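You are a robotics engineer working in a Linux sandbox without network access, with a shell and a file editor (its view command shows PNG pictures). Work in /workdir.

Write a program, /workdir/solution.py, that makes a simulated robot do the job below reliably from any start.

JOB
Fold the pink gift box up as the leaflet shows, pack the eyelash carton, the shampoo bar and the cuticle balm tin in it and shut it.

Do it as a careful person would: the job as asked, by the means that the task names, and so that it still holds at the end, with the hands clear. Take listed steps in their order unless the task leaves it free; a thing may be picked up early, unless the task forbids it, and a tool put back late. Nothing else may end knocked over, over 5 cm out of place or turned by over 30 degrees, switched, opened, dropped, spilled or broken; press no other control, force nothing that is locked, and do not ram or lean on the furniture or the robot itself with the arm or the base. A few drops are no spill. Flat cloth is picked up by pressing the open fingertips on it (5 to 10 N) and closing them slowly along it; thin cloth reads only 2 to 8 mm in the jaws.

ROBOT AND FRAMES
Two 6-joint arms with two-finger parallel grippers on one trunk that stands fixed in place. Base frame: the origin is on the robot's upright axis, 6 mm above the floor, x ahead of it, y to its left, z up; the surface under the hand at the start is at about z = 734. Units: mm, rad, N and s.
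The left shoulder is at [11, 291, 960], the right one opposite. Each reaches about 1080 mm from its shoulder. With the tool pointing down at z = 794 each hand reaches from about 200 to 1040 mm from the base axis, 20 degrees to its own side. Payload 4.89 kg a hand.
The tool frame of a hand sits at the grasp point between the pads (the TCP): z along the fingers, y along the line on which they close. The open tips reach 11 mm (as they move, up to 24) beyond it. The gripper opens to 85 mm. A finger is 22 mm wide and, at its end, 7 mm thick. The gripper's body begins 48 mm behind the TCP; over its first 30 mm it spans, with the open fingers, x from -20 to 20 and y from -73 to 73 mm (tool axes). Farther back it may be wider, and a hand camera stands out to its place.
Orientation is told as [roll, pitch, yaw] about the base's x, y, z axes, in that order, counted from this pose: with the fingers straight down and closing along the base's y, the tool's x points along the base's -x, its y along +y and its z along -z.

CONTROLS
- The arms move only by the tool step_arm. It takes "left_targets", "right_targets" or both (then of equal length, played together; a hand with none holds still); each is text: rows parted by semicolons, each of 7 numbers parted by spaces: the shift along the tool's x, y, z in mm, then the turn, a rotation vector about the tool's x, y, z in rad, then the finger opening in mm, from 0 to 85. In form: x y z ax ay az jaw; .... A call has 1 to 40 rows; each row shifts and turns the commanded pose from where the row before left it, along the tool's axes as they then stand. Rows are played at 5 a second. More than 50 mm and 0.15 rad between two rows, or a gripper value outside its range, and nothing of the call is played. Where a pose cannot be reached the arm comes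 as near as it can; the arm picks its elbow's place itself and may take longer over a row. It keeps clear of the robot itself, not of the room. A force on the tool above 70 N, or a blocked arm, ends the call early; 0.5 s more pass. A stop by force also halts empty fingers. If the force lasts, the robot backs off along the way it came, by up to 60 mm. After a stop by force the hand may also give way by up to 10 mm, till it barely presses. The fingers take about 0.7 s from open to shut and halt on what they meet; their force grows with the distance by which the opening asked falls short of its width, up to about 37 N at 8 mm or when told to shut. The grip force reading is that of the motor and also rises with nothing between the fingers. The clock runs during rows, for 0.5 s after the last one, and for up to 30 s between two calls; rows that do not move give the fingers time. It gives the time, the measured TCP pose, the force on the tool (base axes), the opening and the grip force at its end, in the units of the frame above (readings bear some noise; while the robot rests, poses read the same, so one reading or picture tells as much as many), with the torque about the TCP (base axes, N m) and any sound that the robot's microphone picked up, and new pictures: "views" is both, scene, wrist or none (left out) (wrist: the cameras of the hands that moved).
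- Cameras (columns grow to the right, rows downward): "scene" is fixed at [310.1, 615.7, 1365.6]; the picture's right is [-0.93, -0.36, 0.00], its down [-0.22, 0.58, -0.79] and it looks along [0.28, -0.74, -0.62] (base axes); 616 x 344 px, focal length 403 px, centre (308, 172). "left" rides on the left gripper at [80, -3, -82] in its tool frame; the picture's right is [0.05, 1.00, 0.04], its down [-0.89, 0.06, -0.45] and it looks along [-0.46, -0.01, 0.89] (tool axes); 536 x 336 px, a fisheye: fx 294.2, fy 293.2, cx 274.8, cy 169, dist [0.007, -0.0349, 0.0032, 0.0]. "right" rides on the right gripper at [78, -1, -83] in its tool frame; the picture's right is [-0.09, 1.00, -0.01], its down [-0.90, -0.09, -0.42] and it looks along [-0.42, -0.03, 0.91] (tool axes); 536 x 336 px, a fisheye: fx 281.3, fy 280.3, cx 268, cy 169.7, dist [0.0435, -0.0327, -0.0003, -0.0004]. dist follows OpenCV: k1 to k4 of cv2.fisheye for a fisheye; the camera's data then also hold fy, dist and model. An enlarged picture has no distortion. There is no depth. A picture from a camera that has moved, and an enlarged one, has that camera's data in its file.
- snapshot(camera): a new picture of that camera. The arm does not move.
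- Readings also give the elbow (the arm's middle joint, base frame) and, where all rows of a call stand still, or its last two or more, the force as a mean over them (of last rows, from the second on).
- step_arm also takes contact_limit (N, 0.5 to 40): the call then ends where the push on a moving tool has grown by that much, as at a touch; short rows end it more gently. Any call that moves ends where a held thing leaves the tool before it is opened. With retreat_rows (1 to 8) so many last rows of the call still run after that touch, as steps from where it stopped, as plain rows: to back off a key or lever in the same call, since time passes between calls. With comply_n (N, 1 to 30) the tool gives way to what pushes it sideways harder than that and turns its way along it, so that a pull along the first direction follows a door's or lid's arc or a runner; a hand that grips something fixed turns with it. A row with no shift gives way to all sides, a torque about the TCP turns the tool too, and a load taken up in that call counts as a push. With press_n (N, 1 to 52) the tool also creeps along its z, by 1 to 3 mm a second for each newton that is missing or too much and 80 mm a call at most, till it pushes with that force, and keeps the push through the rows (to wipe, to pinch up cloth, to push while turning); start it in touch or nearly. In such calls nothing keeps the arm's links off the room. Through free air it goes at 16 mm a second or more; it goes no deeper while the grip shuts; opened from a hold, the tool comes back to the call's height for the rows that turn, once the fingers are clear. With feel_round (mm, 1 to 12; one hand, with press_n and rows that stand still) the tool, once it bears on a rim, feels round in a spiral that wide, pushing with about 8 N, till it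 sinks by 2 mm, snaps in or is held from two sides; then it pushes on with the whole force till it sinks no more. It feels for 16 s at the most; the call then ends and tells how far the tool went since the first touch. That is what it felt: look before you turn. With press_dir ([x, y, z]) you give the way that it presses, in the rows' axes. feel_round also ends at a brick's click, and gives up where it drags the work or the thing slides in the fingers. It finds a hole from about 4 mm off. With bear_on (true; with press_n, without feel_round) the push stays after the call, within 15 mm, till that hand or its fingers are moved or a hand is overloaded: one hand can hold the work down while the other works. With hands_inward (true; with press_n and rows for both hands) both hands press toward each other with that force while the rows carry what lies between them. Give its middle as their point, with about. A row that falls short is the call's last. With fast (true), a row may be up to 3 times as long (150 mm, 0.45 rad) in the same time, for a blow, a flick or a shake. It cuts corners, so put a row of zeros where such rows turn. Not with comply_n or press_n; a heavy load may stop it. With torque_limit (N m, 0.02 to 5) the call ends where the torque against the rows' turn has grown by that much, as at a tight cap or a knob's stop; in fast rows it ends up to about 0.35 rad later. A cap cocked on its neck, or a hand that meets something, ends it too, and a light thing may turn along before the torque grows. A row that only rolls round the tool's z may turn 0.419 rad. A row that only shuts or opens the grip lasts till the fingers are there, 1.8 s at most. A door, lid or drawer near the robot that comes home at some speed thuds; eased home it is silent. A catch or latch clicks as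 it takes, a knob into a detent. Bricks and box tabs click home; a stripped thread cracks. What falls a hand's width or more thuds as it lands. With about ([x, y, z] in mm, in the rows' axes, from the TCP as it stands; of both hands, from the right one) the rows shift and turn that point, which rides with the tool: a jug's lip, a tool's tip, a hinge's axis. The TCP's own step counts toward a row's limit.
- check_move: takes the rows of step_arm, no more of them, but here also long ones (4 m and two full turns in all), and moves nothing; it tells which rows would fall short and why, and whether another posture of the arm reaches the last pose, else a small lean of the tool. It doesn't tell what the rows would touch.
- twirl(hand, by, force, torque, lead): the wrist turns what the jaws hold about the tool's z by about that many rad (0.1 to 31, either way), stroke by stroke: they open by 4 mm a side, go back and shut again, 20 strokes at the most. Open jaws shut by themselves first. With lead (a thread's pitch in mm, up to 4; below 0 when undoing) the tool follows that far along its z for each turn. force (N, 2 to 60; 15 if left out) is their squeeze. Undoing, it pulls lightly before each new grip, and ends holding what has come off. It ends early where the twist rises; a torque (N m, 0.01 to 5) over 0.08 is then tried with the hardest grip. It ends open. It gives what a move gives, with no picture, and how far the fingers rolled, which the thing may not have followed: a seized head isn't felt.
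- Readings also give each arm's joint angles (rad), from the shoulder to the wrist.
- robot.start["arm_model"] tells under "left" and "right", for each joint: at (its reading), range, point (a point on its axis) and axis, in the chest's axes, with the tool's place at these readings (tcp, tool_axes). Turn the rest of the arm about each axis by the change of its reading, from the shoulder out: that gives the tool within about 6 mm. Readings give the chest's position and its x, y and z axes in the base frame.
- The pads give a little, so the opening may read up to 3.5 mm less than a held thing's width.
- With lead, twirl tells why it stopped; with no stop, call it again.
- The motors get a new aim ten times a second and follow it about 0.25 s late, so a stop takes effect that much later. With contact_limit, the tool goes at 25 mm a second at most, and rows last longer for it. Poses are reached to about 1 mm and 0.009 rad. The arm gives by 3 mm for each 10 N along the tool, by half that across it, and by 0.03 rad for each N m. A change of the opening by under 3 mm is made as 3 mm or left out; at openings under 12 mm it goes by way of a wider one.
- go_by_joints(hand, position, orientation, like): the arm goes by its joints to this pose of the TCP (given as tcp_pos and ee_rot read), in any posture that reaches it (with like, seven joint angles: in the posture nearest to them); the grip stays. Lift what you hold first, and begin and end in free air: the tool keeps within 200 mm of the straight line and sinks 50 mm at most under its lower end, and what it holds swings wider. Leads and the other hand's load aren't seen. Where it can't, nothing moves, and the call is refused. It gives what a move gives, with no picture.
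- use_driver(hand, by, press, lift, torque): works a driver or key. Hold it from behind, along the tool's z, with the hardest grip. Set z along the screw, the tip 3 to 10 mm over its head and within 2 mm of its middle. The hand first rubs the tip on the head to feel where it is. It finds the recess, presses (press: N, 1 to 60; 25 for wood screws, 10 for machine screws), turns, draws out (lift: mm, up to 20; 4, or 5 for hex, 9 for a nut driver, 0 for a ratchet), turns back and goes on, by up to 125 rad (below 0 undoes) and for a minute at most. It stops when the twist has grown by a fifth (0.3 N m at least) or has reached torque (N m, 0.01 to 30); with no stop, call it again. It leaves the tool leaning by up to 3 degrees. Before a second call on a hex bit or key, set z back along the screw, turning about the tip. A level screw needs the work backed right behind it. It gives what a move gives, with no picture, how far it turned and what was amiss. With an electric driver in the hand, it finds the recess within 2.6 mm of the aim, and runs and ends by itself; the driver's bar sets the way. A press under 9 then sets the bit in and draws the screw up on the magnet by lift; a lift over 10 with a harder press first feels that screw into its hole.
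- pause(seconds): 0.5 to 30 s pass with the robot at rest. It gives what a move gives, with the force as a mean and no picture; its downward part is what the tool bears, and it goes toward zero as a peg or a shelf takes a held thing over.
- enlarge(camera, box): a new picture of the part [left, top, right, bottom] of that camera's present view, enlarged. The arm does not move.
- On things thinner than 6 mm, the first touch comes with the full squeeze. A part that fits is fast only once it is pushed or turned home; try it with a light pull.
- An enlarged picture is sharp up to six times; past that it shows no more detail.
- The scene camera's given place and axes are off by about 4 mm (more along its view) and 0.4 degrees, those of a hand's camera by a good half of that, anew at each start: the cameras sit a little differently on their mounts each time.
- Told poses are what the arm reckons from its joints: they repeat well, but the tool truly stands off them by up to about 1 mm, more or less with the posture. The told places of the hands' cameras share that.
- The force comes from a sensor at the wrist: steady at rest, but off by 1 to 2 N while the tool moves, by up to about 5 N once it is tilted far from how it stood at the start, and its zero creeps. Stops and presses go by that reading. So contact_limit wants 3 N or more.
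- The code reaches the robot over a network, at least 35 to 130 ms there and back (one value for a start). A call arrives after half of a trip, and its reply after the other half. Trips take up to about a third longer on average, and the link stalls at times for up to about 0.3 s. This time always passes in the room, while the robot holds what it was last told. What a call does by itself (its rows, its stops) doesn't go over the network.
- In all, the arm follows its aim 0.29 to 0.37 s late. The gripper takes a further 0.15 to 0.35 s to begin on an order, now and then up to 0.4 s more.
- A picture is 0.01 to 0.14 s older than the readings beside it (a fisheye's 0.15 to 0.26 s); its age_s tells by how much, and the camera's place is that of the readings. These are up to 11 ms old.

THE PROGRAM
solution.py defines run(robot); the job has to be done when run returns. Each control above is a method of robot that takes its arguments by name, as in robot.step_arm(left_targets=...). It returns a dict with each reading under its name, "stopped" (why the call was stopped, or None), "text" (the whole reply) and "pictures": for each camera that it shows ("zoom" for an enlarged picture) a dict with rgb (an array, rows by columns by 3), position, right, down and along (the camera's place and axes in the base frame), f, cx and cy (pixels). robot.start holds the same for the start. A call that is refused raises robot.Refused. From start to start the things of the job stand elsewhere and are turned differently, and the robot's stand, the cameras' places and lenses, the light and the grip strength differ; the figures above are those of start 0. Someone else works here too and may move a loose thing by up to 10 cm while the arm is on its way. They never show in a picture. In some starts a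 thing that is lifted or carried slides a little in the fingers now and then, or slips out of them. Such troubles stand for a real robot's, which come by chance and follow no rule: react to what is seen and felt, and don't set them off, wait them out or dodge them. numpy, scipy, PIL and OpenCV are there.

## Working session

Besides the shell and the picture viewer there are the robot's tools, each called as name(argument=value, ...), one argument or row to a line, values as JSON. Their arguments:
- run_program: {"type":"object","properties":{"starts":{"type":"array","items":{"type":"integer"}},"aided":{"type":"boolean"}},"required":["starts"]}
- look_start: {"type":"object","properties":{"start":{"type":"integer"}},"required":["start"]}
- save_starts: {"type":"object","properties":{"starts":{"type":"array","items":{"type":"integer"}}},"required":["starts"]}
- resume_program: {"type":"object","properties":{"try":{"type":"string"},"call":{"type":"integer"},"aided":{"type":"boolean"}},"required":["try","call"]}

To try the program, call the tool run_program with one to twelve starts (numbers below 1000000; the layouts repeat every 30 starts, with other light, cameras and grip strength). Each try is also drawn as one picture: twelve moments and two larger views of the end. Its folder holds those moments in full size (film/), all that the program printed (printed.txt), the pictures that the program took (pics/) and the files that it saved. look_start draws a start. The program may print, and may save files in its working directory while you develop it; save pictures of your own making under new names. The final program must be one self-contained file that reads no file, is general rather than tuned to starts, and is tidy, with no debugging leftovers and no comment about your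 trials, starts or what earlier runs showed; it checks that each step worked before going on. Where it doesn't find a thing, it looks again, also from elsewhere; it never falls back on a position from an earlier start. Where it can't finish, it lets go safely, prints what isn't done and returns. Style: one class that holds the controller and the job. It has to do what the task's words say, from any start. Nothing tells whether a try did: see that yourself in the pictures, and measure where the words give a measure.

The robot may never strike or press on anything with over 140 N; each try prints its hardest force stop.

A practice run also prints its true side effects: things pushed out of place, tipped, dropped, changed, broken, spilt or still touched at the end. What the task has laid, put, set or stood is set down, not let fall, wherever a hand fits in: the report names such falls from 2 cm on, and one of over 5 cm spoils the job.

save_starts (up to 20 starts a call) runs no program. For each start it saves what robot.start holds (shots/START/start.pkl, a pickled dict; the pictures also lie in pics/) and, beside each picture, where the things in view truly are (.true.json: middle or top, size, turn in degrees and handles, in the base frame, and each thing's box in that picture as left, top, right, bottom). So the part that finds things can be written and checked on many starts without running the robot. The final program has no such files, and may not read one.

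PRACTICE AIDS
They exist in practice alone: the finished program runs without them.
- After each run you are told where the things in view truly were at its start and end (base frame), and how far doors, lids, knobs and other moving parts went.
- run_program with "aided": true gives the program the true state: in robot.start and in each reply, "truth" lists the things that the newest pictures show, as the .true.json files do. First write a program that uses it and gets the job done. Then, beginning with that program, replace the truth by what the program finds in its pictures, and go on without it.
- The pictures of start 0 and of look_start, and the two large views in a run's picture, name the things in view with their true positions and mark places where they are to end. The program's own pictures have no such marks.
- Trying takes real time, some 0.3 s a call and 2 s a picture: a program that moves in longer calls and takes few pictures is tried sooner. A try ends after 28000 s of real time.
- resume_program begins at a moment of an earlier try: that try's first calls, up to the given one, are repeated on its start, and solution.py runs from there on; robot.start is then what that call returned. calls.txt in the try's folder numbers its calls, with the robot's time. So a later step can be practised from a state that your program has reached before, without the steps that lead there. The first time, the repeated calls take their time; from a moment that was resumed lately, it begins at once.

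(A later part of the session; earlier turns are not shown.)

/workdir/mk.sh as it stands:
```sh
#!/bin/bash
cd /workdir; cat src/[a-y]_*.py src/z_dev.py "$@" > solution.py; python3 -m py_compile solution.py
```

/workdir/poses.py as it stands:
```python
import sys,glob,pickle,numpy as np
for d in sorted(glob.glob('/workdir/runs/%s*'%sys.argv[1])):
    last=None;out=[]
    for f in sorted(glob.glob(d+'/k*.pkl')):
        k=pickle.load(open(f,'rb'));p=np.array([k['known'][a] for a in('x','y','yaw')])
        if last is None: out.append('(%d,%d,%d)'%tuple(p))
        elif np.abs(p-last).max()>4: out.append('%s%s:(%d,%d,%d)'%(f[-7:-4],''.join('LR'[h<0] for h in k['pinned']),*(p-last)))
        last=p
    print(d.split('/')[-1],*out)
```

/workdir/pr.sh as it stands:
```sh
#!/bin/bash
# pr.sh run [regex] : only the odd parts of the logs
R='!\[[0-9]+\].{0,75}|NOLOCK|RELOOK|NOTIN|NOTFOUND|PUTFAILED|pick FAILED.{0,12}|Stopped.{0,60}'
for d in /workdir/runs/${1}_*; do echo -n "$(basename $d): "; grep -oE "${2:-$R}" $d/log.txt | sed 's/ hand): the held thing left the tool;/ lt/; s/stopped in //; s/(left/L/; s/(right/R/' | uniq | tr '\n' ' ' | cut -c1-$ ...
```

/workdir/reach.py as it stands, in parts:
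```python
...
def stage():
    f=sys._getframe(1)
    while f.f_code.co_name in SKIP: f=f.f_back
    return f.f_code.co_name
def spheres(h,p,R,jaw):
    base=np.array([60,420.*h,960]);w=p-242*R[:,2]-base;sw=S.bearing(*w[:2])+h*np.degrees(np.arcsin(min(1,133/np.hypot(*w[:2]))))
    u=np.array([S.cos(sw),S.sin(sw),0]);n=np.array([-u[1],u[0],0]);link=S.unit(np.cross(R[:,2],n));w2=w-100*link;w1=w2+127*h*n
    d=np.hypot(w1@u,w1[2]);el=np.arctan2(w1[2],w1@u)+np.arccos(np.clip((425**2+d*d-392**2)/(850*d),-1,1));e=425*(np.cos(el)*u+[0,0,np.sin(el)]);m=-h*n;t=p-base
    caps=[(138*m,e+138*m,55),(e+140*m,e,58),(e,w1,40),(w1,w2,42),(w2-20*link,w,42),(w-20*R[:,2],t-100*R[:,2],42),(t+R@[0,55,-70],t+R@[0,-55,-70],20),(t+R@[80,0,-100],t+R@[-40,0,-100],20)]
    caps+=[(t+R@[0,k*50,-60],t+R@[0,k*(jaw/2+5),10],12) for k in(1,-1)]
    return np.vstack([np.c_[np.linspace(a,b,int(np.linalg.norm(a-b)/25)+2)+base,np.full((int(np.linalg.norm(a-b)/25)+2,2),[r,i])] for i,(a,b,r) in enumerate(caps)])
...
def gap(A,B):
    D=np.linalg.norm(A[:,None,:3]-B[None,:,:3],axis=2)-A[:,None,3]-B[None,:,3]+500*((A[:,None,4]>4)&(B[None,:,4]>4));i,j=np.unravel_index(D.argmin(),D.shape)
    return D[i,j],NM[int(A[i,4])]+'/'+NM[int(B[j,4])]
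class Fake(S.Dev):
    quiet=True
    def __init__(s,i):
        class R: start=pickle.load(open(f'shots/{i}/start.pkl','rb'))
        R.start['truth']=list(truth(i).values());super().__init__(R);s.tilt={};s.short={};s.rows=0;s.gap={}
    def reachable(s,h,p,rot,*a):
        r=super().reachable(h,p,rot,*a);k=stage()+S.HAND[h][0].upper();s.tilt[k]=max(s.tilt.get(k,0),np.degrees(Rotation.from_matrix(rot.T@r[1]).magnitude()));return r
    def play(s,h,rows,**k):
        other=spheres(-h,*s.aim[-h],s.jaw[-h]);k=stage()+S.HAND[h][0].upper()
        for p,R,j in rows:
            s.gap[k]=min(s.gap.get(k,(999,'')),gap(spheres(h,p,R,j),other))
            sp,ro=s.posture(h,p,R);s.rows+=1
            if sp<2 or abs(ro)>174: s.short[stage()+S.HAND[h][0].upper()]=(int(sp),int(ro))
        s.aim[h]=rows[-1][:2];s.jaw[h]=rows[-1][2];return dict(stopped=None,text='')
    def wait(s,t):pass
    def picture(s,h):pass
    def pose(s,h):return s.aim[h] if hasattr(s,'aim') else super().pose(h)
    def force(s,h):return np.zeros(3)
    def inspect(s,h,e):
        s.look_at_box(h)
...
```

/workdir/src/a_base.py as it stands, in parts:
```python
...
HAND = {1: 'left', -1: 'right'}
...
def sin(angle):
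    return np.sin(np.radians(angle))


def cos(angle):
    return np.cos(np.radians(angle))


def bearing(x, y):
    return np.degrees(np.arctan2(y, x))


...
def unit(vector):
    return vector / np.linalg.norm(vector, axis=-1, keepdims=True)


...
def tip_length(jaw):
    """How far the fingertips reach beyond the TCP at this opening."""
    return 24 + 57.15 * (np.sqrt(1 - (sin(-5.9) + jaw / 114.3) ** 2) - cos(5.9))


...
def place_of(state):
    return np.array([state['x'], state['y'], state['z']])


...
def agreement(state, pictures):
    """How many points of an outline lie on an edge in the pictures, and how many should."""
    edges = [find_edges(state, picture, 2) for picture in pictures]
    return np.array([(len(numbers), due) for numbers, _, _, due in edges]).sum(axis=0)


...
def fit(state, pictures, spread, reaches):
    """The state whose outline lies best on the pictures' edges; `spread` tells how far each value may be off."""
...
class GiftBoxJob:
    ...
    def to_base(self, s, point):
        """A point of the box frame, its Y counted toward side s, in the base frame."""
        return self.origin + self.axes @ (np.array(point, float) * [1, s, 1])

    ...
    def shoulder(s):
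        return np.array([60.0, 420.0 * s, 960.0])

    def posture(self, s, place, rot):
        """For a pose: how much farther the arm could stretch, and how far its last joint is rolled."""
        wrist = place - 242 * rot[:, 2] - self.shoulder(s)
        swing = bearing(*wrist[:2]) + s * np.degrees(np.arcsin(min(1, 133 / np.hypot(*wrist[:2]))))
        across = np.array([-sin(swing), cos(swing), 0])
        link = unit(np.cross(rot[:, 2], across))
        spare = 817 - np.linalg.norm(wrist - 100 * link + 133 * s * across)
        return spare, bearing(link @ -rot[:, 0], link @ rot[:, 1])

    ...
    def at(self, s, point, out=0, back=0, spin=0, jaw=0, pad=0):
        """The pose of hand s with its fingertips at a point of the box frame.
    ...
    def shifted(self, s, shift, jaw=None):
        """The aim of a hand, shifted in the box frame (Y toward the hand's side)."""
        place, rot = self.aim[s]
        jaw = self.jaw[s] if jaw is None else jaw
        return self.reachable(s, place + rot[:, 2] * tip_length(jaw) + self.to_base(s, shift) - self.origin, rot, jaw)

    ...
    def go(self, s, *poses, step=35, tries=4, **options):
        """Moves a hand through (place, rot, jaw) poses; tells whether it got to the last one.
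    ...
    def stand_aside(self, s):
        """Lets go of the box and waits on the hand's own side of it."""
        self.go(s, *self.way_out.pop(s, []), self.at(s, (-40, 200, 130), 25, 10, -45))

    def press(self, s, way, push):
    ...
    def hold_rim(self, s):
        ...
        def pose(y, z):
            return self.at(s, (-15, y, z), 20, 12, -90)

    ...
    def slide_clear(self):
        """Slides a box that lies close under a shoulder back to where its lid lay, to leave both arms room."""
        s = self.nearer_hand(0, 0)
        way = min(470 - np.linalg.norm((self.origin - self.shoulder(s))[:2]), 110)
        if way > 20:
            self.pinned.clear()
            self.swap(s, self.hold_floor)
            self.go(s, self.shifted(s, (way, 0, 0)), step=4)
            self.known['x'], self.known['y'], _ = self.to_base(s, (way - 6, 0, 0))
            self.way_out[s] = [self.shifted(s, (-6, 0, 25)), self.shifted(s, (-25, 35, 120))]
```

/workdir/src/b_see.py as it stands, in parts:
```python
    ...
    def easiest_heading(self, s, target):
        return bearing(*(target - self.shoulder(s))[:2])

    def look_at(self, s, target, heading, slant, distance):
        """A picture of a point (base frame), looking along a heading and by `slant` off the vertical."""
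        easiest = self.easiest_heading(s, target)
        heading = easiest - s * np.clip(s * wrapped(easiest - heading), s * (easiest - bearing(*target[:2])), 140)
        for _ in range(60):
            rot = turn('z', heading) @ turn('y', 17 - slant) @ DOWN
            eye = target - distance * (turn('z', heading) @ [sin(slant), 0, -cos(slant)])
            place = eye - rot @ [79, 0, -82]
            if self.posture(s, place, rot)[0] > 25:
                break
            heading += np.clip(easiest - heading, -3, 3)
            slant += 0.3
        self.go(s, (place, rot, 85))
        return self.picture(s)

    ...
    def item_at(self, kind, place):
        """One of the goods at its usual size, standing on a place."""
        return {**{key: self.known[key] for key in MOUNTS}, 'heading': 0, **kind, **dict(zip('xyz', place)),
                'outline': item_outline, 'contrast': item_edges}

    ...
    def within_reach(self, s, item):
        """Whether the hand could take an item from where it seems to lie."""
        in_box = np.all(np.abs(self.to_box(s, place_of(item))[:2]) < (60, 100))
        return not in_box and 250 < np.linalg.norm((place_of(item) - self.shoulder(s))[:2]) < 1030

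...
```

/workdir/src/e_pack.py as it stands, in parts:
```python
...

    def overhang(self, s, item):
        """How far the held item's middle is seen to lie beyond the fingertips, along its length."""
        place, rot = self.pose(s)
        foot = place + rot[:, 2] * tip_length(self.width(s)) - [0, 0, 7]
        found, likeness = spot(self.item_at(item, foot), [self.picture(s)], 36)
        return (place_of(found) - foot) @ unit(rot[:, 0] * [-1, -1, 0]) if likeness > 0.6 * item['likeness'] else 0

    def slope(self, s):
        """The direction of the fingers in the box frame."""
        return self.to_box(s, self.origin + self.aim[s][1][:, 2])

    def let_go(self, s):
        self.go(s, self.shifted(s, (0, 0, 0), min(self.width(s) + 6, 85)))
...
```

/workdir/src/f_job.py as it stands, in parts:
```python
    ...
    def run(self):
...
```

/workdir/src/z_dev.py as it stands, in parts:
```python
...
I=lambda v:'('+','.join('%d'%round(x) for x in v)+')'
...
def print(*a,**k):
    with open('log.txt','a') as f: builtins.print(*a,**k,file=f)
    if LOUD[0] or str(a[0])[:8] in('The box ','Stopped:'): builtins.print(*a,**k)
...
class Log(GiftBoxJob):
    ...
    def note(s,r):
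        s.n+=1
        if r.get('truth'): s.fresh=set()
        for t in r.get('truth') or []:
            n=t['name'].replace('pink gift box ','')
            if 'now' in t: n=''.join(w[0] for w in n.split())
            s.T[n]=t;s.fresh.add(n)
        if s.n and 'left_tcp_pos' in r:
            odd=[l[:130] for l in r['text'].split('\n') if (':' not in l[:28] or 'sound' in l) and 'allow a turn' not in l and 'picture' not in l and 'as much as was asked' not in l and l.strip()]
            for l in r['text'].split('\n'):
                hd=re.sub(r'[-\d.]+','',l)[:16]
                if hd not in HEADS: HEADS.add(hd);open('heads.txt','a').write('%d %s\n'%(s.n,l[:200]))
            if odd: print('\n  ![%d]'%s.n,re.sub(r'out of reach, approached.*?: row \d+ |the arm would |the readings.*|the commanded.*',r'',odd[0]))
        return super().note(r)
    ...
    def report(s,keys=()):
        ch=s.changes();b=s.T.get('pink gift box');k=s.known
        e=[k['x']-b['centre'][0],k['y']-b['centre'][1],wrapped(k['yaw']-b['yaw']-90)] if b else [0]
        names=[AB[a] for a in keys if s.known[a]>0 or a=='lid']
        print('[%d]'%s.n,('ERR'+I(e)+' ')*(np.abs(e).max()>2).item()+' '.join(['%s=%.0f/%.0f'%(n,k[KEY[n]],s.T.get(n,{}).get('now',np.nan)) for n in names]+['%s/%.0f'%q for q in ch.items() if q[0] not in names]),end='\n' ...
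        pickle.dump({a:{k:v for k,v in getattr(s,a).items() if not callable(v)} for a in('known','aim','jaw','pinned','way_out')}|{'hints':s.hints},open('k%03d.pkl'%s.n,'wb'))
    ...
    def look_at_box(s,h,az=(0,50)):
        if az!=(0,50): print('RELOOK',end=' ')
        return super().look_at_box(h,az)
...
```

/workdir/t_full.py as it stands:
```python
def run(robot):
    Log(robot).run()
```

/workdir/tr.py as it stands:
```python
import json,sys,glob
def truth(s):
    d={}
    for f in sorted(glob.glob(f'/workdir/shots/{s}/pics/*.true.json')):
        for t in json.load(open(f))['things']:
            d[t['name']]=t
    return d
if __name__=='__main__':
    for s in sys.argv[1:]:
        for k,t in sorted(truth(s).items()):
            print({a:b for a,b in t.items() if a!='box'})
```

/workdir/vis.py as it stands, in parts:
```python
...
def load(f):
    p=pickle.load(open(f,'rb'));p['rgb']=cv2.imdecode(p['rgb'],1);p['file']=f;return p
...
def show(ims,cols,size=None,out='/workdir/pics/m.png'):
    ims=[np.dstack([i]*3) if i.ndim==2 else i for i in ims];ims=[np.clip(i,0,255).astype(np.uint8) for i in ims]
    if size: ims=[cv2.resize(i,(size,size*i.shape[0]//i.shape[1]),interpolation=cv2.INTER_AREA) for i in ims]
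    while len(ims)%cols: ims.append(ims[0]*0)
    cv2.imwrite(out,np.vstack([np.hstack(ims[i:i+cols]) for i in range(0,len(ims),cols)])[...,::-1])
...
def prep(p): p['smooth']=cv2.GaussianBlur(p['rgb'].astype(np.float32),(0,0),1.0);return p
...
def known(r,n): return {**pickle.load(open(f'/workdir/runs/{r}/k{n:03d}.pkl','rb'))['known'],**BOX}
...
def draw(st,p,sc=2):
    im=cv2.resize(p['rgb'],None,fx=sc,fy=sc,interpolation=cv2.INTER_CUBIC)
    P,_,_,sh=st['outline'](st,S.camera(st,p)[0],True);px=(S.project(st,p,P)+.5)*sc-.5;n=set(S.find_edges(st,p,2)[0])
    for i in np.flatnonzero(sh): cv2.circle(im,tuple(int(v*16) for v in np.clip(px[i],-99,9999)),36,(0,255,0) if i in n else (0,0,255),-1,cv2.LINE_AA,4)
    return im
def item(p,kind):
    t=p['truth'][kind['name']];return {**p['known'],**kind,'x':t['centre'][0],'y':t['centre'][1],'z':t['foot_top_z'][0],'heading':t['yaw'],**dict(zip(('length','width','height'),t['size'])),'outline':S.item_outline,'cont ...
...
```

```bash
cd /workdir; grep -H "heard\|stops so far" runs/054*/heads.txt; grep -E "^\[(1[5-9]|2[0-4])|!\[" runs/054_start1000/log.txt | head -8 | cut -c1-80;  grep -E "^\[2[0-9][0-9]" runs/054_start6013/log.txt; python3 - <<'E'
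from vis import *
ims=[]
for f in sorted(glob.glob('runs/05[2-4]*/h[0-9]*.pkl')):
    p=prep(load(f.replace('/h','/v')));it=pickle.load(open(f,'rb'))[3]
    if it['name'][0]=='e' or '053' in f or '1000' in f and it['name'][0]=='s': ims.append(draw(item(p,{'e':S.CARTON,'s':S.BAR,'c':S.TIN}[it['name'][0]]),p,1))
show(ims[:12],6,210)
E
```

```text
runs/054_start1000/heads.txt:175 heard: click, click
runs/054_start5024/heads.txt:187 heard: click, click
runs/054_start6013/heads.txt:59 stops so far: 1
runs/054_start6013/heads.txt:198 heard: click, click
runs/054_start7028/heads.txt:191 heard: click, click
runs/054_start8014/heads.txt:184 heard: click, click
runs/054_start9007/heads.txt:175 heard: click, click
[20]  z -0.3
[151] low=42/43 liw=17/15 bw/85
[163] low=48/50 lwt=43/53 liw=38/26
  ![166] stopped in row 11 (left hand): the held thing left the tool; 
[186] low=89/90 lwt=91/93 liw=90/86 l/8
[201] bw/88 [217] row=42/0 riw=20/19
[229] row=50/89 rwt=48/53 riw=28/23 rfe/88
  ![404] stopped in row 3 (right hand): the held thing left the tool; 
[209] low=90/90 lwt=91/95 liw=90/85 l/9
[223] bw/88 [239] row=38/0 riw=17/15 l/2 rlw/6 rwt/9
[251] row=48/90 rwt=55/54 riw=28/25
[272] row=90/90 rwt=90/93 riw=90/86 rbe/90
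[286] ERR(0,2,-1) fw/89 
```

View /workdir/pics/m.png

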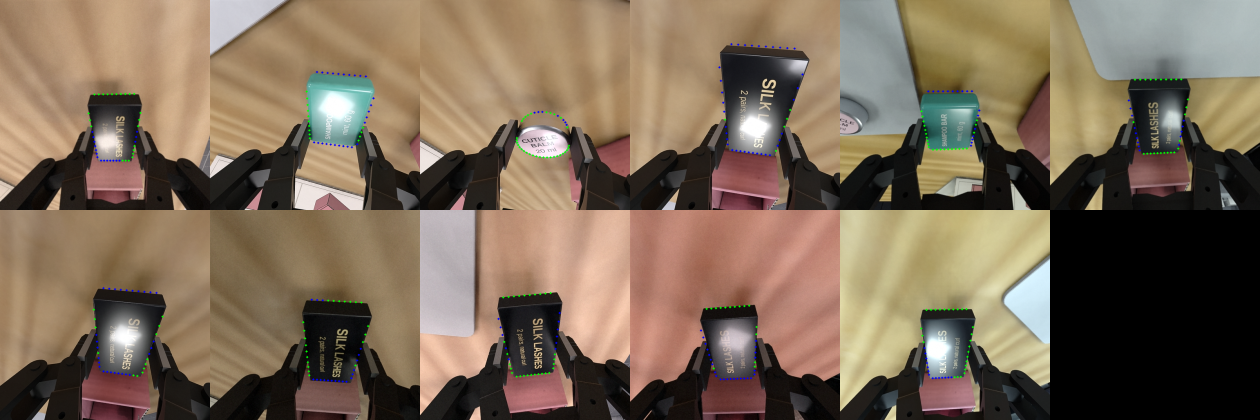

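```bash
cd /workdir && python3 - <<'E'
p='src/e_pack.py';t=open(p).read()
a=t.index('    def overhang(');b=t.index('    def slope(')
t=t[:a]+'''    def overhang(self, s, item):
        """How far the held item's middle is seen to lie beyond the fingertips, along its length."""
        pictures = [self.picture(s)]
        place, rot = self.pose(s)
        foot, along = place + rot[:, 2] * tip_length(self.width(s)) - [0, 0, 7], unit(rot[:, 0] * [-1, -1, 0])
        trials = [fit(self.item_at({**item, 'heading': bearing(*along[:2])}, foot + offset * along), pictures,
                      {'x': 4, 'y': 4, 'z': 1, 'heading': 2, 'length': 2, 'width': 2}, (12, 6, 3))
                  for offset in sorted(range(-30, 31, 6), key=abs)]
        found = max(trials, key=lambda trial: agreement(trial, pictures)[0] + 4 * (trial is trials[0]))
        return (place_of(found) - foot) @ along

'''+t[b:]
open(p,'w').write(t)
E
./mk.sh t_full.py; cat > e15.py <<'E'
from vis import *
import time
class F(S.GiftBoxJob):
    def __init__(s):pass
    def picture(s,h):return p
    def pose(s,h):return H[:2]
    def width(s,h):return H[2]
o={}
for f in sorted(glob.glob('runs/05[2-9]*/h[0-9]*.pkl')):
    p=prep(load(f.replace('/h','/v')));H=pickle.load(open(f,'rb'));k={'e':S.CARTON,'s':S.BAR,'c':S.TIN}[H[3]['name'][0]];j=F();j.known=p['known']
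    if not p['truth']: continue
    e=j.overhang(-1,{**k,**H[3]});tr=(p['truth'][k['name']]['centre']-H[0]-H[1][:,2]*S.tip_length(H[2]))@S.unit(H[1][:,0]*[-1,-1,0])
    o.setdefault(k['name'],[]).append('%.0f/%.0f'%(e,tr))
for k,v in o.items(): print(k,*v)
E
time python3 e15.py
```

```text
shampoo bar 8/8 -23/-23 -3/-2 2/1 1/-1 1/1 0/-0 1/1
cuticle balm tin 1/0 7/8 -1/1 -1/-0 -1/-0 -0/0 1/1 -1/1
eyelash carton 1/1 -24/-24 -3/-1 1/1 1/1 -1/-1 0/0 0/1
real	0m3.724s
user	0m3.823s
sys	0m0.064s
```

```bash
cd /workdir && python3 - <<'E'
t=open('reach.py').read()
t=t[:t.index('class Fake')]+'''class Fake(S.GiftBoxJob):
    def __init__(s,lay,i=0):
        class R: start=pickle.load(open(f'shots/{i}/start.pkl','rb'));Refused=KeyError
        super().__init__(R);s.tilt={};s.short={};s.rows=0;s.gap={};s.lay=lay;s.held=False;s.trail=[]
    def reachable(s,h,p,rot,*a):
        r=super().reachable(h,p,rot,*a);k=stage()+S.HAND[h][0].upper();s.tilt[k]=max(s.tilt.get(k,0),np.degrees(Rotation.from_matrix(rot.T@r[1]).magnitude()));return r
    def play(s,h,rows,**k):
        other=spheres(-h,*s.aim[-h],s.jaw[-h]);k=stage()+S.HAND[h][0].upper()
        for p,R,j in rows[::-1][::2]:
            me=spheres(h,p,R,j);s.gap[k]=min(s.gap.get(k,(999,'')),gap(me,other));s.trail.append((k,me))
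            sp,ro=s.posture(h,p,R);s.rows+=1
            if sp<2 or abs(ro)>174 or sp>600: s.short[k]=(int(sp),int(ro))
        s.aim[h]=rows[-1][:2];s.jaw[h]=rows[-1][2];return dict(stopped=None,text='')
    def wait(s,t):pass
    def picture(s,h):pass
    def pose(s,h):return s.aim[h] if hasattr(s,'aim') else super().pose(h)
    def width(s,h):return s.jaw[h] if hasattr(s,'jaw') else 85
    def force(s,h):return np.zeros(3)
    def press(s,h,way,push): s.go(h,*way);s.way_out[h]=way[::-1];s.go(h,s.shifted(h,(0,0,-10)));s.pinned[h]=1
    def feel_table(s,h,f,pad): s.go(h,f(0));return 0
    def inspect(s,h,*steps):
        s.look_at_box(h)
        for e in steps: s.known.update(e)
    def find_blank(s):
        s.known.update(zip(('x','y','z','yaw'),s.lay[0]))
        for h in S.HAND:
            t=s.to_base(h,(50,0,0))
            for a,sl in((-30,40),(30,20),(90,40)): s.look_at(h,t,s.easiest_heading(h,t)-h*a,sl,400)
            s.stand_aside(h)
    def grips(s,h):return s.held
    def lock_side(s,h): super().lock_side(h);return True
    def pick(s,h,it): s.held=True;return super().pick(h,it)
    def let_go(s,h): s.held=False;super().let_go(h)
    def overhang(s,*a): return 0
def fake(lay,i=0):
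    f=Fake(lay,i)
    def spot(it,P,span):
        if span==60: return {**it,**dict(zip('xyz',f.to_base(-1,(12,37,3))))},2
        return {**it,**dict(zip(('x','y','heading'),lay[1][it['name']]))},2
    S.spot=spot;S.fit=lambda a,*b:a;S.is_seen=lambda *a:True;S.print=lambda *a:None if a[0][0]=='T' else print(*a)
    f.run();return f
def layout(i):
    t=truth(i);b=t['pink gift box']
    return (*b['centre'],b['yaw']+90),{n:(*t[n]['centre'][:2],t[n]['yaw']) for n in('eyelash carton','shampoo bar','cuticle balm tin')}
def line(f,lim=(45,20)):
    return ' '.join('%s:%d'%q for q in f.tilt.items() if q[1]>8)+' '+str(f.short or '')+'| '+' '.join('%s:%d(%s)'%(k,*v) for k,v in f.gap.items() if v[0]<(lim[0] if 'up' in v[1] or 'elb' in v[1] else lim[1]))
if __name__=='__main__':
    for i in map(int,sys.argv[1:] or range(20)):
        l=layout(i);print(i,S.I(np.array(l[0])[[0,1,3]]),line(fake(l,i)))
'''
open('reach.py','w').write(t)
E
time python3 reach.py
```

```text
0 (588,2,22)  | 
1 (703,63,6)  | 
2 (699,273,-37) fold_wingR:12 push_asideR:11 | 
3 (561,103,-29)  | 
4 (673,232,31)  | 
5 (569,214,-29)  | fold_wingR:11(w3/w2)
6 (668,103,-19)  | 
7 (696,-41,22)  | 
8 (690,-198,-18)  | 
9 (566,-2,18)  | 
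10 (668,1,6)  | 
11 (550,345,-6)  | 
12 (670,-140,-60) fold_earL:20 raise_sideL:9 fold_wingL:12 | fold_wingR:16(w3/w2)
13 (414,444,-21) fold_wingR:11 push_asideR:11 | stand_asideL:20(up/kn) find_blankR:29(kn/up) stand_asideR:20(kn/up) hold_floorL:20(up/kn) look_at_boxR:17(kn/up) lift_back_wallR:38(kn/up)
14 (594,345,39)  {'stand_asideL': (605, 51), 'look_at_boxL': (601, 31), 'crease_front_wallL': (606, -20), 'fold_earL': (634, 4), 'nudge_wallsL': (609, -9), 'crease_sideL': (625, 4), 'lock_sideL': (624, 0), 'hold_rimL': (601, 55)}| 
15 (564,13,33)  {'fold_earL': (602, -42), 'crease_sideL': (600, -48)}| 
16 (627,118,2)  | 
17 (568,-23,24)  | 
18 (744,232,-16) push_asideR:8 | 
19 (706,294,-16) fold_wingR:8 push_asideR:13 | 
real	0m18.188s
user	0m18.083s
sys	0m0.068s
```

```bash
cd /workdir && python3 - <<'E'
p='src/a_base.py';t=open(p).read()
t=t.replace('''        """Lets go of the box and waits on the hand's own side of it."""
        self.go(s, *self.way_out.pop(s, []), self.at(s, (-40, 200, 130), 25, 10, -45))
''','''        """Lets go of the box and waits on the hand's own side of it, clear of the other arm's shoulder."""
        for y in range(200, 401, 20):
            if np.linalg.norm((self.to_base(s, (-40, y, 0)) - self.shoulder(-s))[:2]) > 350:
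                break
        self.go(s, *self.way_out.pop(s, []), self.at(s, (-40, y, 130), 25, 10, -45))
''')
open(p,'w').write(t)
E
./mk.sh t_full.py; python3 reach.py 13; cat > e16.py <<'E'
from reach import *
L=[layout(i) for i in range(20)];A=np.array([l[0] for l in L]);be=S.bearing(A[:,0],A[:,1])
if len(sys.argv)<2: print('r',np.sort(np.hypot(A[:,0],A[:,1])).round());print('bearing',np.sort(be).round());print('yaw-b',(A[:,3]-be)[np.argsort(be)].round())
rng=np.random.default_rng(1);n=0
while n<50:
    r,b=rng.uniform(550,790),rng.uniform(-18,48);yaw=b+rng.uniform(-70,35)
    if not -62<yaw<45 or r*S.sin(b)>460: continue
    n+=1;c=np.array([r*S.cos(b),r*S.sin(b)]);g={k:(680,c[1]-d,30) for k,d in zip(L[0][1],(300,380,460))}
    o=line(fake(((*c,740,yaw),g)),(45,8))
    o=__import__('re').sub(r"'\w+': \(6[0-4]\d, -?\d+\),? ?|\w+:(\d|1[0-5]) ",'',o).replace('{}','')
    if len(o)>5: print(S.I((*c,yaw)),o[:230])
E
python3 e16.py
```

```text
13 (414,444,-21) fold_wingR:11 push_asideR:11 | find_blankR:29(kn/up) look_at_boxR:17(kn/up) lift_back_wallR:38(kn/up)
r [564. 566. 568. 570. 588. 607. 608. 638. 649. 668. 676. 684. 687. 697. 706. 712. 718. 750. 765. 779.]
bearing [-16. -12.  -3.  -2.  -0.   0.   0.   1.   5.   9.  10.  11.  17.  19.  21.  21.  23.  30.  32.  47.]
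yaw-b [ -2. -48.  25.  26.  18.   6.  22.  32.   1. -28. -39.  -9. -33.  12. -50. -58. -39.   9. -38. -68.]
(677,388,17) putR:23 push_asideR:24 | 
(515,233,44)  {'look_at_boxL': (651, 4), 'fold_earL': (671, -26), 'hold_floorL': (683, 36), 'nudge_wallsL': (691, -35), 'lock_sideL': (662, -41), }| 
(473,345,38)  {'nudge_wallsL': (683, 10), 'lock_sideL': (664, 0), 'hold_rimL': (652, 87), }| find_blankR:5(w2/up)
(576,436,-3) fold_wingR:16 putR:20 push_asideR:23 | 
(549,247,39)  {'nudge_wallsL': (654, -24), 'lift_side_edgeL': (658, -11), }| 
(512,329,-15)  | fold_wingR:2(w3/w2)
(694,305,39) fold_earR:25 | 
(789,-27,-45) fold_earL:21 | 
(549,420,44) fold_earR:18 | 
(691,185,-47)  | fold_wingR:-1(w3/w2)
(666,-46,-60) | fold_wingR:1(w3/w2)
(619,169,-53)  | fold_wingR:-20(w3/w2)
```

```bash
cd /workdir && python3 - <<'E'
p='src/b_see.py';t=open(p).read()
t=t.replace("            if self.posture(s, place, rot)[0] > 25:\n","            if self.posture(s, place, rot)[0] > 25 and self.from_shoulder(-s, eye) > 330:\n")
t=t.replace("250 < np.linalg.norm((place_of(item) - self.shoulder(s))[:2]) < 1030","250 < self.from_shoulder(s, place_of(item)) < 1030")
open(p,'w').write(t)
p='src/a_base.py';t=open(p).read()
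t=t.replace('''    def posture(self, s, place, rot):''','''    def from_shoulder(self, s, point):
        return np.linalg.norm((point - self.shoulder(s))[:2])

    def posture(self, s, place, rot):''')
t=t.replace("np.linalg.norm((self.to_base(s, (-40, y, 0)) - self.shoulder(-s))[:2]) > 350","self.from_shoulder(-s, self.to_base(s, (-40, y, 0))) > 350")
t=t.replace("np.linalg.norm((self.origin - self.shoulder(s))[:2])","self.from_shoulder(s, self.origin)")
t=t.replace("return self.at(s, (-15, y, z), 20, 12, -90)","return self.at(s, (-15, y, z), 26, 12, -90)")
open(p,'w').write(t)
E
./mk.sh t_full.py; python3 reach.py 13 5 12 14 15 2; python3 e16.py q; sed -n 168,178p runs/054_start1000/calls.txt | tr '\n' ';'; sed -n 224,240p runs/054_start6013/calls.txt | tr '\n' ';'
```

```text
13 (414,444,-21) fold_wingR:11 push_asideR:11 | lift_back_wallR:38(kn/up) fold_wingR:31(w3/up) putR:43(w2/up)
5 (569,214,-29)  | 
12 (670,-140,-60) fold_earL:20 raise_sideL:9 fold_wingL:12 | 
14 (594,345,39)  {'stand_asideL': (605, 51), 'look_at_boxL': (601, 31), 'crease_front_wallL': (606, -20), 'fold_earL': (634, 4), 'nudge_wallsL': (609, -9), 'crease_sideL': (625, 4), 'lock_sideL': (624, 0), 'hold_rimL': (604, 56)}| 
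15 (564,13,33)  {'fold_earL': (602, -42), 'crease_sideL': (600, -48)}| 
2 (699,273,-37) fold_wingR:12 push_asideR:11 | 
(677,388,17) putR:23 push_asideR:24 | 
(515,233,44)  {'look_at_boxL': (651, 4), 'fold_earL': (671, -26), 'hold_floorL': (683, 36), 'nudge_wallsL': (691, -35), 'lock_sideL': (662, -41), 'hold_rimL': (670, 51), }| 
(473,345,38)  {'nudge_wallsL': (683, 10), 'lock_sideL': (664, 0), 'hold_rimL': (666, 92), }| find_blankR:17(w2/up)
(576,436,-3) fold_wingR:16 putR:20 push_asideR:23 | 
(549,247,39)  {'nudge_wallsL': (654, -24), 'lift_side_edgeL': (658, -11), }| 
(694,305,39) fold_earR:25 | 
(789,-27,-45) fold_earL:21 | 
(549,420,44) fold_earR:18 | 
(619,169,-53)  | fold_wingR:1(w3/w2)
168 359.0 s step_arm;169 360.6 s step_arm;170 362.2 s step_arm;171 363.5 s step_arm;172 364.4 s step_arm;173 366.2 s step_arm;174 368.0 s step_arm;175 369.8 s step_arm;176 371.3 s step_arm;177 373.0 s step_arm;178 374.6 s step_arm;224 464.0 s step_arm;225 465.1 s step_arm;226 467.0 s step_arm;227 467.9 s step_arm;228 469.8 s step_arm;229 476.5 s step_arm;230 478.4 s step_arm;231 480.3 s step_arm;232 486.0 s step_arm;233 488.5 s step_arm;234 491.0 s step_arm;235 492.1 s pause;236 492.1 s enlarge;237 494.2 s step_arm;238 495.3 s pause;239 495.3 s enlarge;240 500.5 s step_arm;
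```

```bash
cd /workdir && python3 - <<'E'
p='src/z_dev.py';t=open(p).read()
t=t.replace("or 'sound' in l)","or 'heard' in l)").replace("odd[0]))","' + '.join(odd)),s.where())")
t=t.replace("    def picture(s,h):","""    def where(s):
        import sys
        f=sys._getframe(2)
        while f.f_code.co_name in('play','go','wait','note'): f=f.f_back
        return '@%s+%d'%(f.f_code.co_name,f.f_lineno-f.f_code.co_firstlineno)
    def picture(s,h):""")
t=t.replace("odd=[l[:130] for l","odd=[re.sub(r'the readings.*|the commanded.*','',l)[:130] for l")
open(p,'w').write(t)
E
./mk.sh t_full.py
```

```text
(no output)
```

run_program(
  starts=[1000,6013,3005,19],
  aided=true,
)

```text
start 1000: the program ran to its end; ended at 945 s after 503 calls; force stops 0; side effects: none; picture: runs/055_start1000/film.png
truly, at the start (base frame, mm): pink gift box middle [668.0, 1.0, 742.0], turned -84.0 degrees; eyelash carton middle [547.0, -307.0, 754.0], turned -86.0 degrees; pink gift box inside top [672.0, 2.0, 743.0], turned -84.0 degrees; shampoo bar middle [642.0, -318.0, 756.0], turned -88.0 degrees; cuticle balm tin middle [708.0, -327.0, 756.0], turned 59.0 degrees; pink gift box left front ear middle [575.0, 106.0, 742.0], turned to -0.0 degrees (shut 90.0, open 0.0); pink gift box front wall middle [585.0, -7.0, 742.0], turned to 0.0 degrees (shut 90.0, open 0.0); pink gift box left outer wall middle [656.0, 124.0, 742.0], turned to -0.0 degrees (shut 90.0, open 0.0); pink gift box left wall top middle [653.0, 156.0, 742.0], turned to 0.0 degrees (shut 90.0, open 0.0); pink gift box left inner wall middle [650.0, 189.0, 742.0], turned to 0.0 degrees (shut 90.0, open 0.0); pink gift box left back ear middle [739.0, 122.0, 742.0], turned to 0.0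 degrees (shut 90.0, open 0.0); pink gift box right front ear middle [597.0, -120.0, 742.0], turned to -0.0 degrees (shut 90.0, open 0.0); pink gift box back wall middle [751.0, 9.0, 742.0], turned to -0.0 degrees (shut 90.0, open 0.0); gift goods board middle [640.0, -314.0, 744.0], turned 95.0 degrees; pink gift box right outer wall middle [680.0, -121.0, 742.0], turned to -0.0 degrees (shut 90.0, open 0.0); pink gift box left lid wing middle [823.0, 120.0, 742.0], turned to 0.0 degrees (shut 90.0, open 0.0)
truly, at the end (base frame, mm): pink gift box middle [681.0, 3.0, 742.0], turned -86.0 degrees; eyelash carton middle [681.0, 15.0, 769.0], turned -86.0 degrees; pink gift box inside top [685.0, 4.0, 743.0], turned -86.0 degrees; shampoo bar middle [693.0, -29.0, 753.0], turned -177.0 degrees; cuticle balm tin middle [687.0, 41.0, 752.0], turned 95.0 degrees; pink gift box right wall top middle [686.0, -87.0, 801.0], turned to 83.2 degrees (shut 90.0, open 0.0); pink gift box left wall top middle [675.0, 94.0, 801.0], turned to 93.0 degrees (shut 90.0, open 0.0); pink gift box right front ear middle [656.0, -88.0, 770.0], turned to 89.5 degrees (shut 90.0, open 0.0); pink gift box left front ear middle [644.0, 91.0, 770.0], turned to 89.5 degrees (shut 90.0, open 0.0); pink gift box right outer wall middle [687.0, -90.0, 772.0], turned to 89.6 degrees (shut 90.0, open 0.0); pink gift box left outer wall middle [675.0, 97.0, 772.0], turned to 89.5 degrees (shut 90.0, open 0.0); pink gift box right inner wall middle [686.0, -83.0, 773.0], turned to 96.1 degrees (shut 90.0, open 0.0); pink gift box right lid wing middle [687.0, -77.0, 777.0], turned to 94.0 degrees (shut 90.0, open 0.0); pink gift box left inner wall middle [675.0, 90.0, 772.0], turned to 86.3 degrees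 (shut 90.0, open 0.0); pink gift box left lid wing middle [676.0, 85.0, 777.0], turned to 92.3 degrees (shut 90.0, open 0.0); gift goods board middle [640.0, -314.0, 744.0], turned 95.0 degrees
truly, parts that move: pink gift box left front ear turns from 90 (shut) to 0 (open) degrees: -0 at the start, -43.5 to 152.1 on the way, 89.5 at the end; pink gift box front wall turns from 90 (shut) to 0 (open) degrees: 0 at the start, 0 to 150.7 on the way, 89.2 at the end; pink gift box left outer wall turns from 90 (shut) to 0 (open) degrees: -0 at the start, -0 to 90.4 on the way, 89.5 at the end; pink gift box left wall top turns from 90 (shut) to 0 (open) degrees: 0 at the start, -0.3 to 96.8 on the way, 93 at the end; pink gift box left inner wall turns from 90 (shut) to 0 (open) degrees: 0 at the start, 0 to 108.5 on the way, 86.3 at the end; pink gift box left back ear turns from 90 (shut) to 0 (open) degrees: 0 at the start, -26.7 to 148.7 on the way, 90 at the end; pink gift box right front ear turns from 90 (shut) to 0 (open) degrees: -0 at the start, -43.5 to 154.3 on the way, 89.5 at the end; pink gift box back wall turns from 90 (shut) to 0 (open) degrees: -0 at the start, -0 to 146 on the way, 91.1 at the end
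The box is folded, packed and shut.

start 6013: the program ran to its end; ended at 1005 s after 534 calls; force stops 0; side effects: none; picture: runs/055_start6013/film.png
truly, at the start (base frame, mm): pink gift box middle [414.0, 444.0, 737.0], turned -111.0 degrees; eyelash carton middle [671.0, -71.0, 751.0], turned 4.0 degrees; pink gift box inside top [417.0, 443.0, 739.0], turned -111.0 degrees; shampoo bar middle [653.0, 6.0, 752.0], turned -80.0 degrees; cuticle balm tin middle [657.0, 106.0, 752.0], turned 27.0 degrees; pink gift box back wall middle [492.0, 414.0, 737.0], turned to -0.0 degrees (shut 90.0, open 0.0); pink gift box left outer wall middle [458.0, 559.0, 737.0], turned to -0.0 degrees (shut 90.0, open 0.0); gift goods board middle [668.0, 15.0, 739.0], turned -174.0 degrees; pink gift box left back ear middle [531.0, 521.0, 737.0], turned to 0.0 degrees (shut 90.0, open 0.0); pink gift box front wall middle [336.0, 474.0, 737.0], turned to 0.0 degrees (shut 90.0, open 0.0); pink gift box left wall top middle [470.0, 589.0, 737.0], turned to 0.0 degrees (shut 90.0, open 0.0); pink gift box left front ear middle [378.0, 580.0, 737.0], turned to -0.0 degrees (shut 90.0, open 0.0); pink gift box left inner wall middle [481.0, 620.0, 737.0], turned to 0.0 degrees (shut 90.0, open 0.0); pink gift box lid middle [568.0, 385.0, 737.0], turned to -0.0 degrees (shut 90.0, open 0.0); pink gift box left lid wing middle [606.0, 481.0, 737.0], turned to 0.0 degrees (shut 90.0, open 0.0); pink gift box right outer wall middle [370.0, 329.0, 737.0], turned to -0.0 degrees (shut 90.0, open 0.0)
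truly, at the end (base frame, mm): pink gift box middle [528.0, 408.0, 737.0], turned -110.0 degrees; eyelash carton middle [531.0, 415.0, 766.0], turned 70.0 degrees; pink gift box inside top [532.0, 407.0, 739.0], turned -110.0 degrees; shampoo bar middle [525.0, 370.0, 748.0], turned 161.0 degrees; cuticle balm tin middle [546.0, 438.0, 748.0], turned 7.0 degrees; pink gift box left wall top middle [558.0, 493.0, 796.0], turned to 94.1 degrees (shut 90.0, open 0.0); pink gift box right wall top middle [497.0, 323.0, 796.0], turned to 92.5 degrees (shut 90.0, open 0.0); pink gift box left front ear middle [529.0, 504.0, 766.0], turned to 89.5 degrees (shut 90.0, open 0.0); pink gift box right front ear middle [469.0, 334.0, 766.0], turned to 89.5 degrees (shut 90.0, open 0.0); pink gift box left outer wall middle [559.0, 497.0, 767.0], turned to 89.6 degrees (shut 90.0, open 0.0); pink gift box right outer wall middle [496.0, 320.0, 767.0], turned to 89.5 degrees (shut 90.0, open 0.0); pink gift box left inner wall middle [557.0, 490.0, 767.0], turned to 85.2 degrees (shut 90.0, open 0.0); pink gift box left lid wing middle [556.0, 484.0, 773.0], turned to 93.6 degrees (shut 90.0, open 0.0); pink gift box right inner wall middle [499.0, 327.0, 767.0], turned to 86.8 degrees (shut 90.0, open 0.0); pink gift box right lid wing middle [501.0, 332.0, 773.0], turned to 92.5 degrees (shut 90.0, open 0.0); pink gift box left back ear middle [586.0, 483.0, 765.0], turned to 89.5 degrees (shut 90.0, open 0.0)
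truly, parts that move: pink gift box back wall turns from 90 (shut) to 0 (open) degrees: -0 at the start, -0 to 145 on the way, 91.1 at the end; pink gift box left outer wall turns from 90 (shut) to 0 (open) degrees: -0 at the start, -0 to 90.5 on the way, 89.6 at the end; pink gift box left back ear turns from 90 (shut) to 0 (open) degrees: 0 at the start, -23.9 to 149.6 on the way, 89.5 at the end; pink gift box front wall turns from 90 (shut) to 0 (open) degrees: 0 at the start, 0 to 145.2 on the way, 89.2 at the end; pink gift box left wall top turns from 90 (shut) to 0 (open) degrees: 0 at the start, -0.2 to 94.9 on the way, 94.1 at the end; pink gift box left front ear turns from 90 (shut) to 0 (open) degrees: -0 at the start, -24.4 to 152 on the way, 89.5 at the end; pink gift box left inner wall turns from 90 (shut) to 0 (open) degrees: 0 at the start, 0 to 108.5 on the way, 85.2 at the end; pink gift box lid turns from 90 (shut) to 0 (open) degrees: -0 at the start, -48.9 to 91.3 on the way, 91.3 at the end
The box is folded, packed and shut.

start 3005: the program ran to its end; ended at 1092 s after 557 calls; force stops 0; side effects: none; picture: runs/055_start3005/film.png
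truly, at the start (base frame, mm): pink gift box middle [569.0, 214.0, 747.0], turned -119.0 degrees; eyelash carton middle [617.0, -182.0, 759.0], turned 100.0 degrees; pink gift box inside top [573.0, 213.0, 748.0], turned -119.0 degrees; shampoo bar middle [646.0, -264.0, 760.0], turned -167.0 degrees; cuticle balm tin middle [661.0, -366.0, 759.0], turned -3.0 degrees; pink gift box front wall middle [496.0, 254.0, 747.0], turned to 0.0 degrees (shut 90.0, open 0.0); pink gift box right outer wall middle [511.0, 106.0, 747.0], turned to -0.0 degrees (shut 90.0, open 0.0); pink gift box right front ear middle [443.0, 154.0, 747.0], turned to -0.0 degrees (shut 90.0, open 0.0); pink gift box right wall top middle [495.0, 78.0, 747.0], turned to 0.0 degrees (shut 90.0, open 0.0); pink gift box back wall middle [643.0, 174.0, 747.0], turned to -0.0 degrees (shut 90.0, open 0.0); pink gift box right back ear middle [587.0, 75.0, 747.0], turned to 0.0 degrees (shut 90.0, open 0.0); pink gift box right inner wall middle [479.0, 49.0, 747.0], turned to 0.0 degrees (shut 90.0, open 0.0); gift goods board middle [642.0, -265.0, 748.0], turned 17.0 degrees; pink gift box left front ear middle [552.0, 354.0, 747.0], turned to -0.0 degrees (shut 90.0, open 0.0); pink gift box left outer wall middle [628.0, 322.0, 747.0], turned to -0.0 degrees (shut 90.0, open 0.0); pink gift box left back ear middle [696.0, 275.0, 747.0], turned to 0.0 degrees (shut 90.0, open 0.0)
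truly, at the end (base frame, mm): pink gift box middle [605.0, 158.0, 747.0], turned -91.0 degrees; eyelash carton middle [607.0, 167.0, 775.0], turned 89.0 degrees; pink gift box inside top [609.0, 158.0, 748.0], turned -91.0 degrees; shampoo bar middle [619.0, 119.0, 758.0], turned 179.0 degrees; cuticle balm tin middle [618.0, 193.0, 756.0], turned 28.0 degrees; pink gift box left wall top middle [606.0, 248.0, 806.0], turned to 93.3 degrees (shut 90.0, open 0.0); pink gift box right wall top middle [604.0, 68.0, 806.0], turned to 92.9 degrees (shut 90.0, open 0.0); pink gift box left front ear middle [575.0, 248.0, 776.0], turned to 89.5 degrees (shut 90.0, open 0.0); pink gift box left outer wall middle [606.0, 251.0, 776.0], turned to 89.5 degrees (shut 90.0, open 0.0); pink gift box right outer wall middle [604.0, 64.0, 776.0], turned to 89.5 degrees (shut 90.0, open 0.0); pink gift box right front ear middle [526.0, 66.0, 774.0], turned to -82.1 degrees (shut 90.0, open 0.0); pink gift box left inner wall middle [606.0, 244.0, 776.0], turned to 86.0 degrees (shut 90.0, open 0.0); pink gift box left lid wing middle [607.0, 239.0, 782.0], turned to 92.0 degrees (shut 90.0, open 0.0); pink gift box right inner wall middle [604.0, 72.0, 776.0], turned to 86.4 degrees (shut 90.0, open 0.0); pink gift box right lid wing middle [605.0, 77.0, 782.0], turned to 94.0 degrees (shut 90.0, open 0.0); pink gift box left back ear middle [636.0, 248.0, 774.0], turned to 89.5 degrees (shut 90.0, open 0.0)
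truly, parts that move: pink gift box front wall turns from 90 (shut) to 0 (open) degrees: 0 at the start, 0 to 154.6 on the way, 87.7 at the end; pink gift box right outer wall turns from 90 (shut) to 0 (open) degrees: -0 at the start, -0 to 90.5 on the way, 89.5 at the end; pink gift box right front ear turns from 90 (shut) to 0 (open) degrees: -0 at the start, -140 to -0 on the way, -82.1 at the end; pink gift box right wall top turns from 90 (shut) to 0 (open) degrees: 0 at the start, -0.5 to 99.7 on the way, 92.9 at the end; pink gift box back wall turns from 90 (shut) to 0 (open) degrees: -0 at the start, -0 to 145.2 on the way, 91.1 at the end; pink gift box right back ear turns from 90 (shut) to 0 (open) degrees: 0 at the start, -24.5 to 150.5 on the way, 89.5 at the end; pink gift box right inner wall turns from 90 (shut) to 0 (open) degrees: 0 at the start, 0 to 108.3 on the way, 86.4 at the end; pink gift box left front ear turns from 90 (shut) to 0 (open) degrees: -0 at the start, -57.5 to 150 on the way, 89.5 at the end
The box is folded, packed and shut.

start 19: the program ran to its end; ended at 1005 s after 524 calls; force stops 0; side effects: none; picture: runs/055_start19/film.png
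truly, at the start (base frame, mm): pink gift box middle [706.0, 294.0, 732.0], turned -106.0 degrees; eyelash carton middle [634.0, -67.0, 746.0], turned 162.0 degrees; pink gift box inside top [709.0, 293.0, 734.0], turned -106.0 degrees; shampoo bar middle [709.0, -106.0, 747.0], turned -118.0 degrees; cuticle balm tin middle [789.0, -108.0, 746.0], turned -172.0 degrees; pink gift box front wall middle [625.0, 317.0, 732.0], turned to 0.0 degrees (shut 90.0, open 0.0); pink gift box left front ear middle [658.0, 426.0, 732.0], turned to -0.0 degrees (shut 90.0, open 0.0); pink gift box left outer wall middle [739.0, 412.0, 732.0], turned to -0.0 degrees (shut 90.0, open 0.0); pink gift box left wall top middle [748.0, 444.0, 732.0], turned to 0.0 degrees (shut 90.0, open 0.0); pink gift box right front ear middle [595.0, 207.0, 732.0], turned to -0.0 degrees (shut 90.0, open 0.0); pink gift box back wall middle [786.0, 271.0, 732.0], turned to -0.0 degrees (shut 90.0, open 0.0); gift goods board middle [716.0, -88.0, 734.0], turned 76.0 degrees; pink gift box left inner wall middle [757.0, 475.0, 732.0], turned to 0.0 degrees (shut 90.0, open 0.0); pink gift box left back ear middle [816.0, 381.0, 732.0], turned to 0.0 degrees (shut 90.0, open 0.0); pink gift box right outer wall middle [672.0, 176.0, 732.0], turned to -0.0 degrees (shut 90.0, open 0.0); pink gift box right wall top middle [663.0, 144.0, 732.0], turned to 0.0 degrees (shut 90.0, open 0.0)
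truly, at the end (base frame, mm): pink gift box middle [718.0, 292.0, 732.0], turned -109.0 degrees; eyelash carton middle [723.0, 297.0, 762.0], turned -109.0 degrees; pink gift box inside top [722.0, 290.0, 734.0], turned -109.0 degrees; shampoo bar middle [716.0, 253.0, 744.0], turned 163.0 degrees; cuticle balm tin middle [740.0, 323.0, 742.0], turned -173.0 degrees; pink gift box left wall top middle [747.0, 377.0, 791.0], turned to 93.5 degrees (shut 90.0, open 0.0); pink gift box right wall top middle [689.0, 206.0, 791.0], turned to 94.0 degrees (shut 90.0, open 0.0); pink gift box left front ear middle [718.0, 387.0, 761.0], turned to 89.5 degrees (shut 90.0, open 0.0); pink gift box right front ear middle [660.0, 216.0, 761.0], turned to 89.5 degrees (shut 90.0, open 0.0); pink gift box left outer wall middle [748.0, 380.0, 762.0], turned to 89.5 degrees (shut 90.0, open 0.0); pink gift box right outer wall middle [688.0, 203.0, 762.0], turned to 89.5 degrees (shut 90.0, open 0.0); pink gift box left inner wall middle [746.0, 373.0, 762.0], turned to 85.8 degrees (shut 90.0, open 0.0); pink gift box left lid wing middle [745.0, 368.0, 767.0], turned to 91.9 degrees (shut 90.0, open 0.0); pink gift box right lid wing middle [693.0, 214.0, 767.0], turned to 90.7 degrees (shut 90.0, open 0.0); pink gift box right inner wall middle [691.0, 210.0, 762.0], turned to 85.3 degrees (shut 90.0, open 0.0); pink gift box left back ear middle [775.0, 367.0, 760.0], turned to 89.5 degrees (shut 90.0, open 0.0)
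truly, parts that move: pink gift box front wall turns from 90 (shut) to 0 (open) degrees: 0 at the start, 0 to 150 on the way, 89.3 at the end; pink gift box left front ear turns from 90 (shut) to 0 (open) degrees: -0 at the start, -41 to 151.7 on the way, 89.5 at the end; pink gift box left outer wall turns from 90 (shut) to 0 (open) degrees: -0 at the start, -0 to 90.4 on the way, 89.5 at the end; pink gift box left wall top turns from 90 (shut) to 0 (open) degrees: 0 at the start, -0.3 to 97 on the way, 93.5 at the end; pink gift box right front ear turns from 90 (shut) to 0 (open) degrees: -0 at the start, -41 to 151.8 on the way, 89.5 at the end; pink gift box back wall turns from 90 (shut) to 0 (open) degrees: -0 at the start, -0 to 146.6 on the way, 91.1 at the end; pink gift box left inner wall turns from 90 (shut) to 0 (open) degrees: 0 at the start, 0 to 108.9 on the way, 85.8 at the end; pink gift box left back ear turns from 90 (shut) to 0 (open) degrees: 0 at the start, -27.9 to 148.5 on the way, 89.5 at the end
The box is folded, packed and shut.
```

```bash
cd /workdir && ./pr.sh 055; python3 poses.py 055
```

```text
055_start1000: ![165] row 11 L lt  @lock_side+1 ![174] heard: click, click @lock_side+24 ![231] row 11 R lt  @lock_side+ ![240] heard: click, click @lock_side+24 
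055_start19: ![186] heard: click, click @lock_side+24 ![242] row 10 R lt  @lock_side+ ![244] row 2 R lt  @lock_side+1 ![255] heard: click, click @lock_side+24 
055_start3005: RELOOK ![207] row 11 L lt  @lock_side+1 ![218] heard: click, click @lock_side+24 ![283] heard: click, click @lock_side+24 ![542] row 6 L lt  @shut_lid+16 
055_start6013: ![196] heard: click, click @lock_side+22 ![253] row 11 R lt  @lock_side+ ![264] heard: click, click @lock_side+24 
055_start1000 (667,1,5)
055_start19 (705,295,-16)
055_start3005 (569,214,-28) 108R:(-24,-66,-3) 143L:(4,1,0) 159L:(42,10,32)
055_start6013 (413,443,-21) 077R:(97,-37,2)
```

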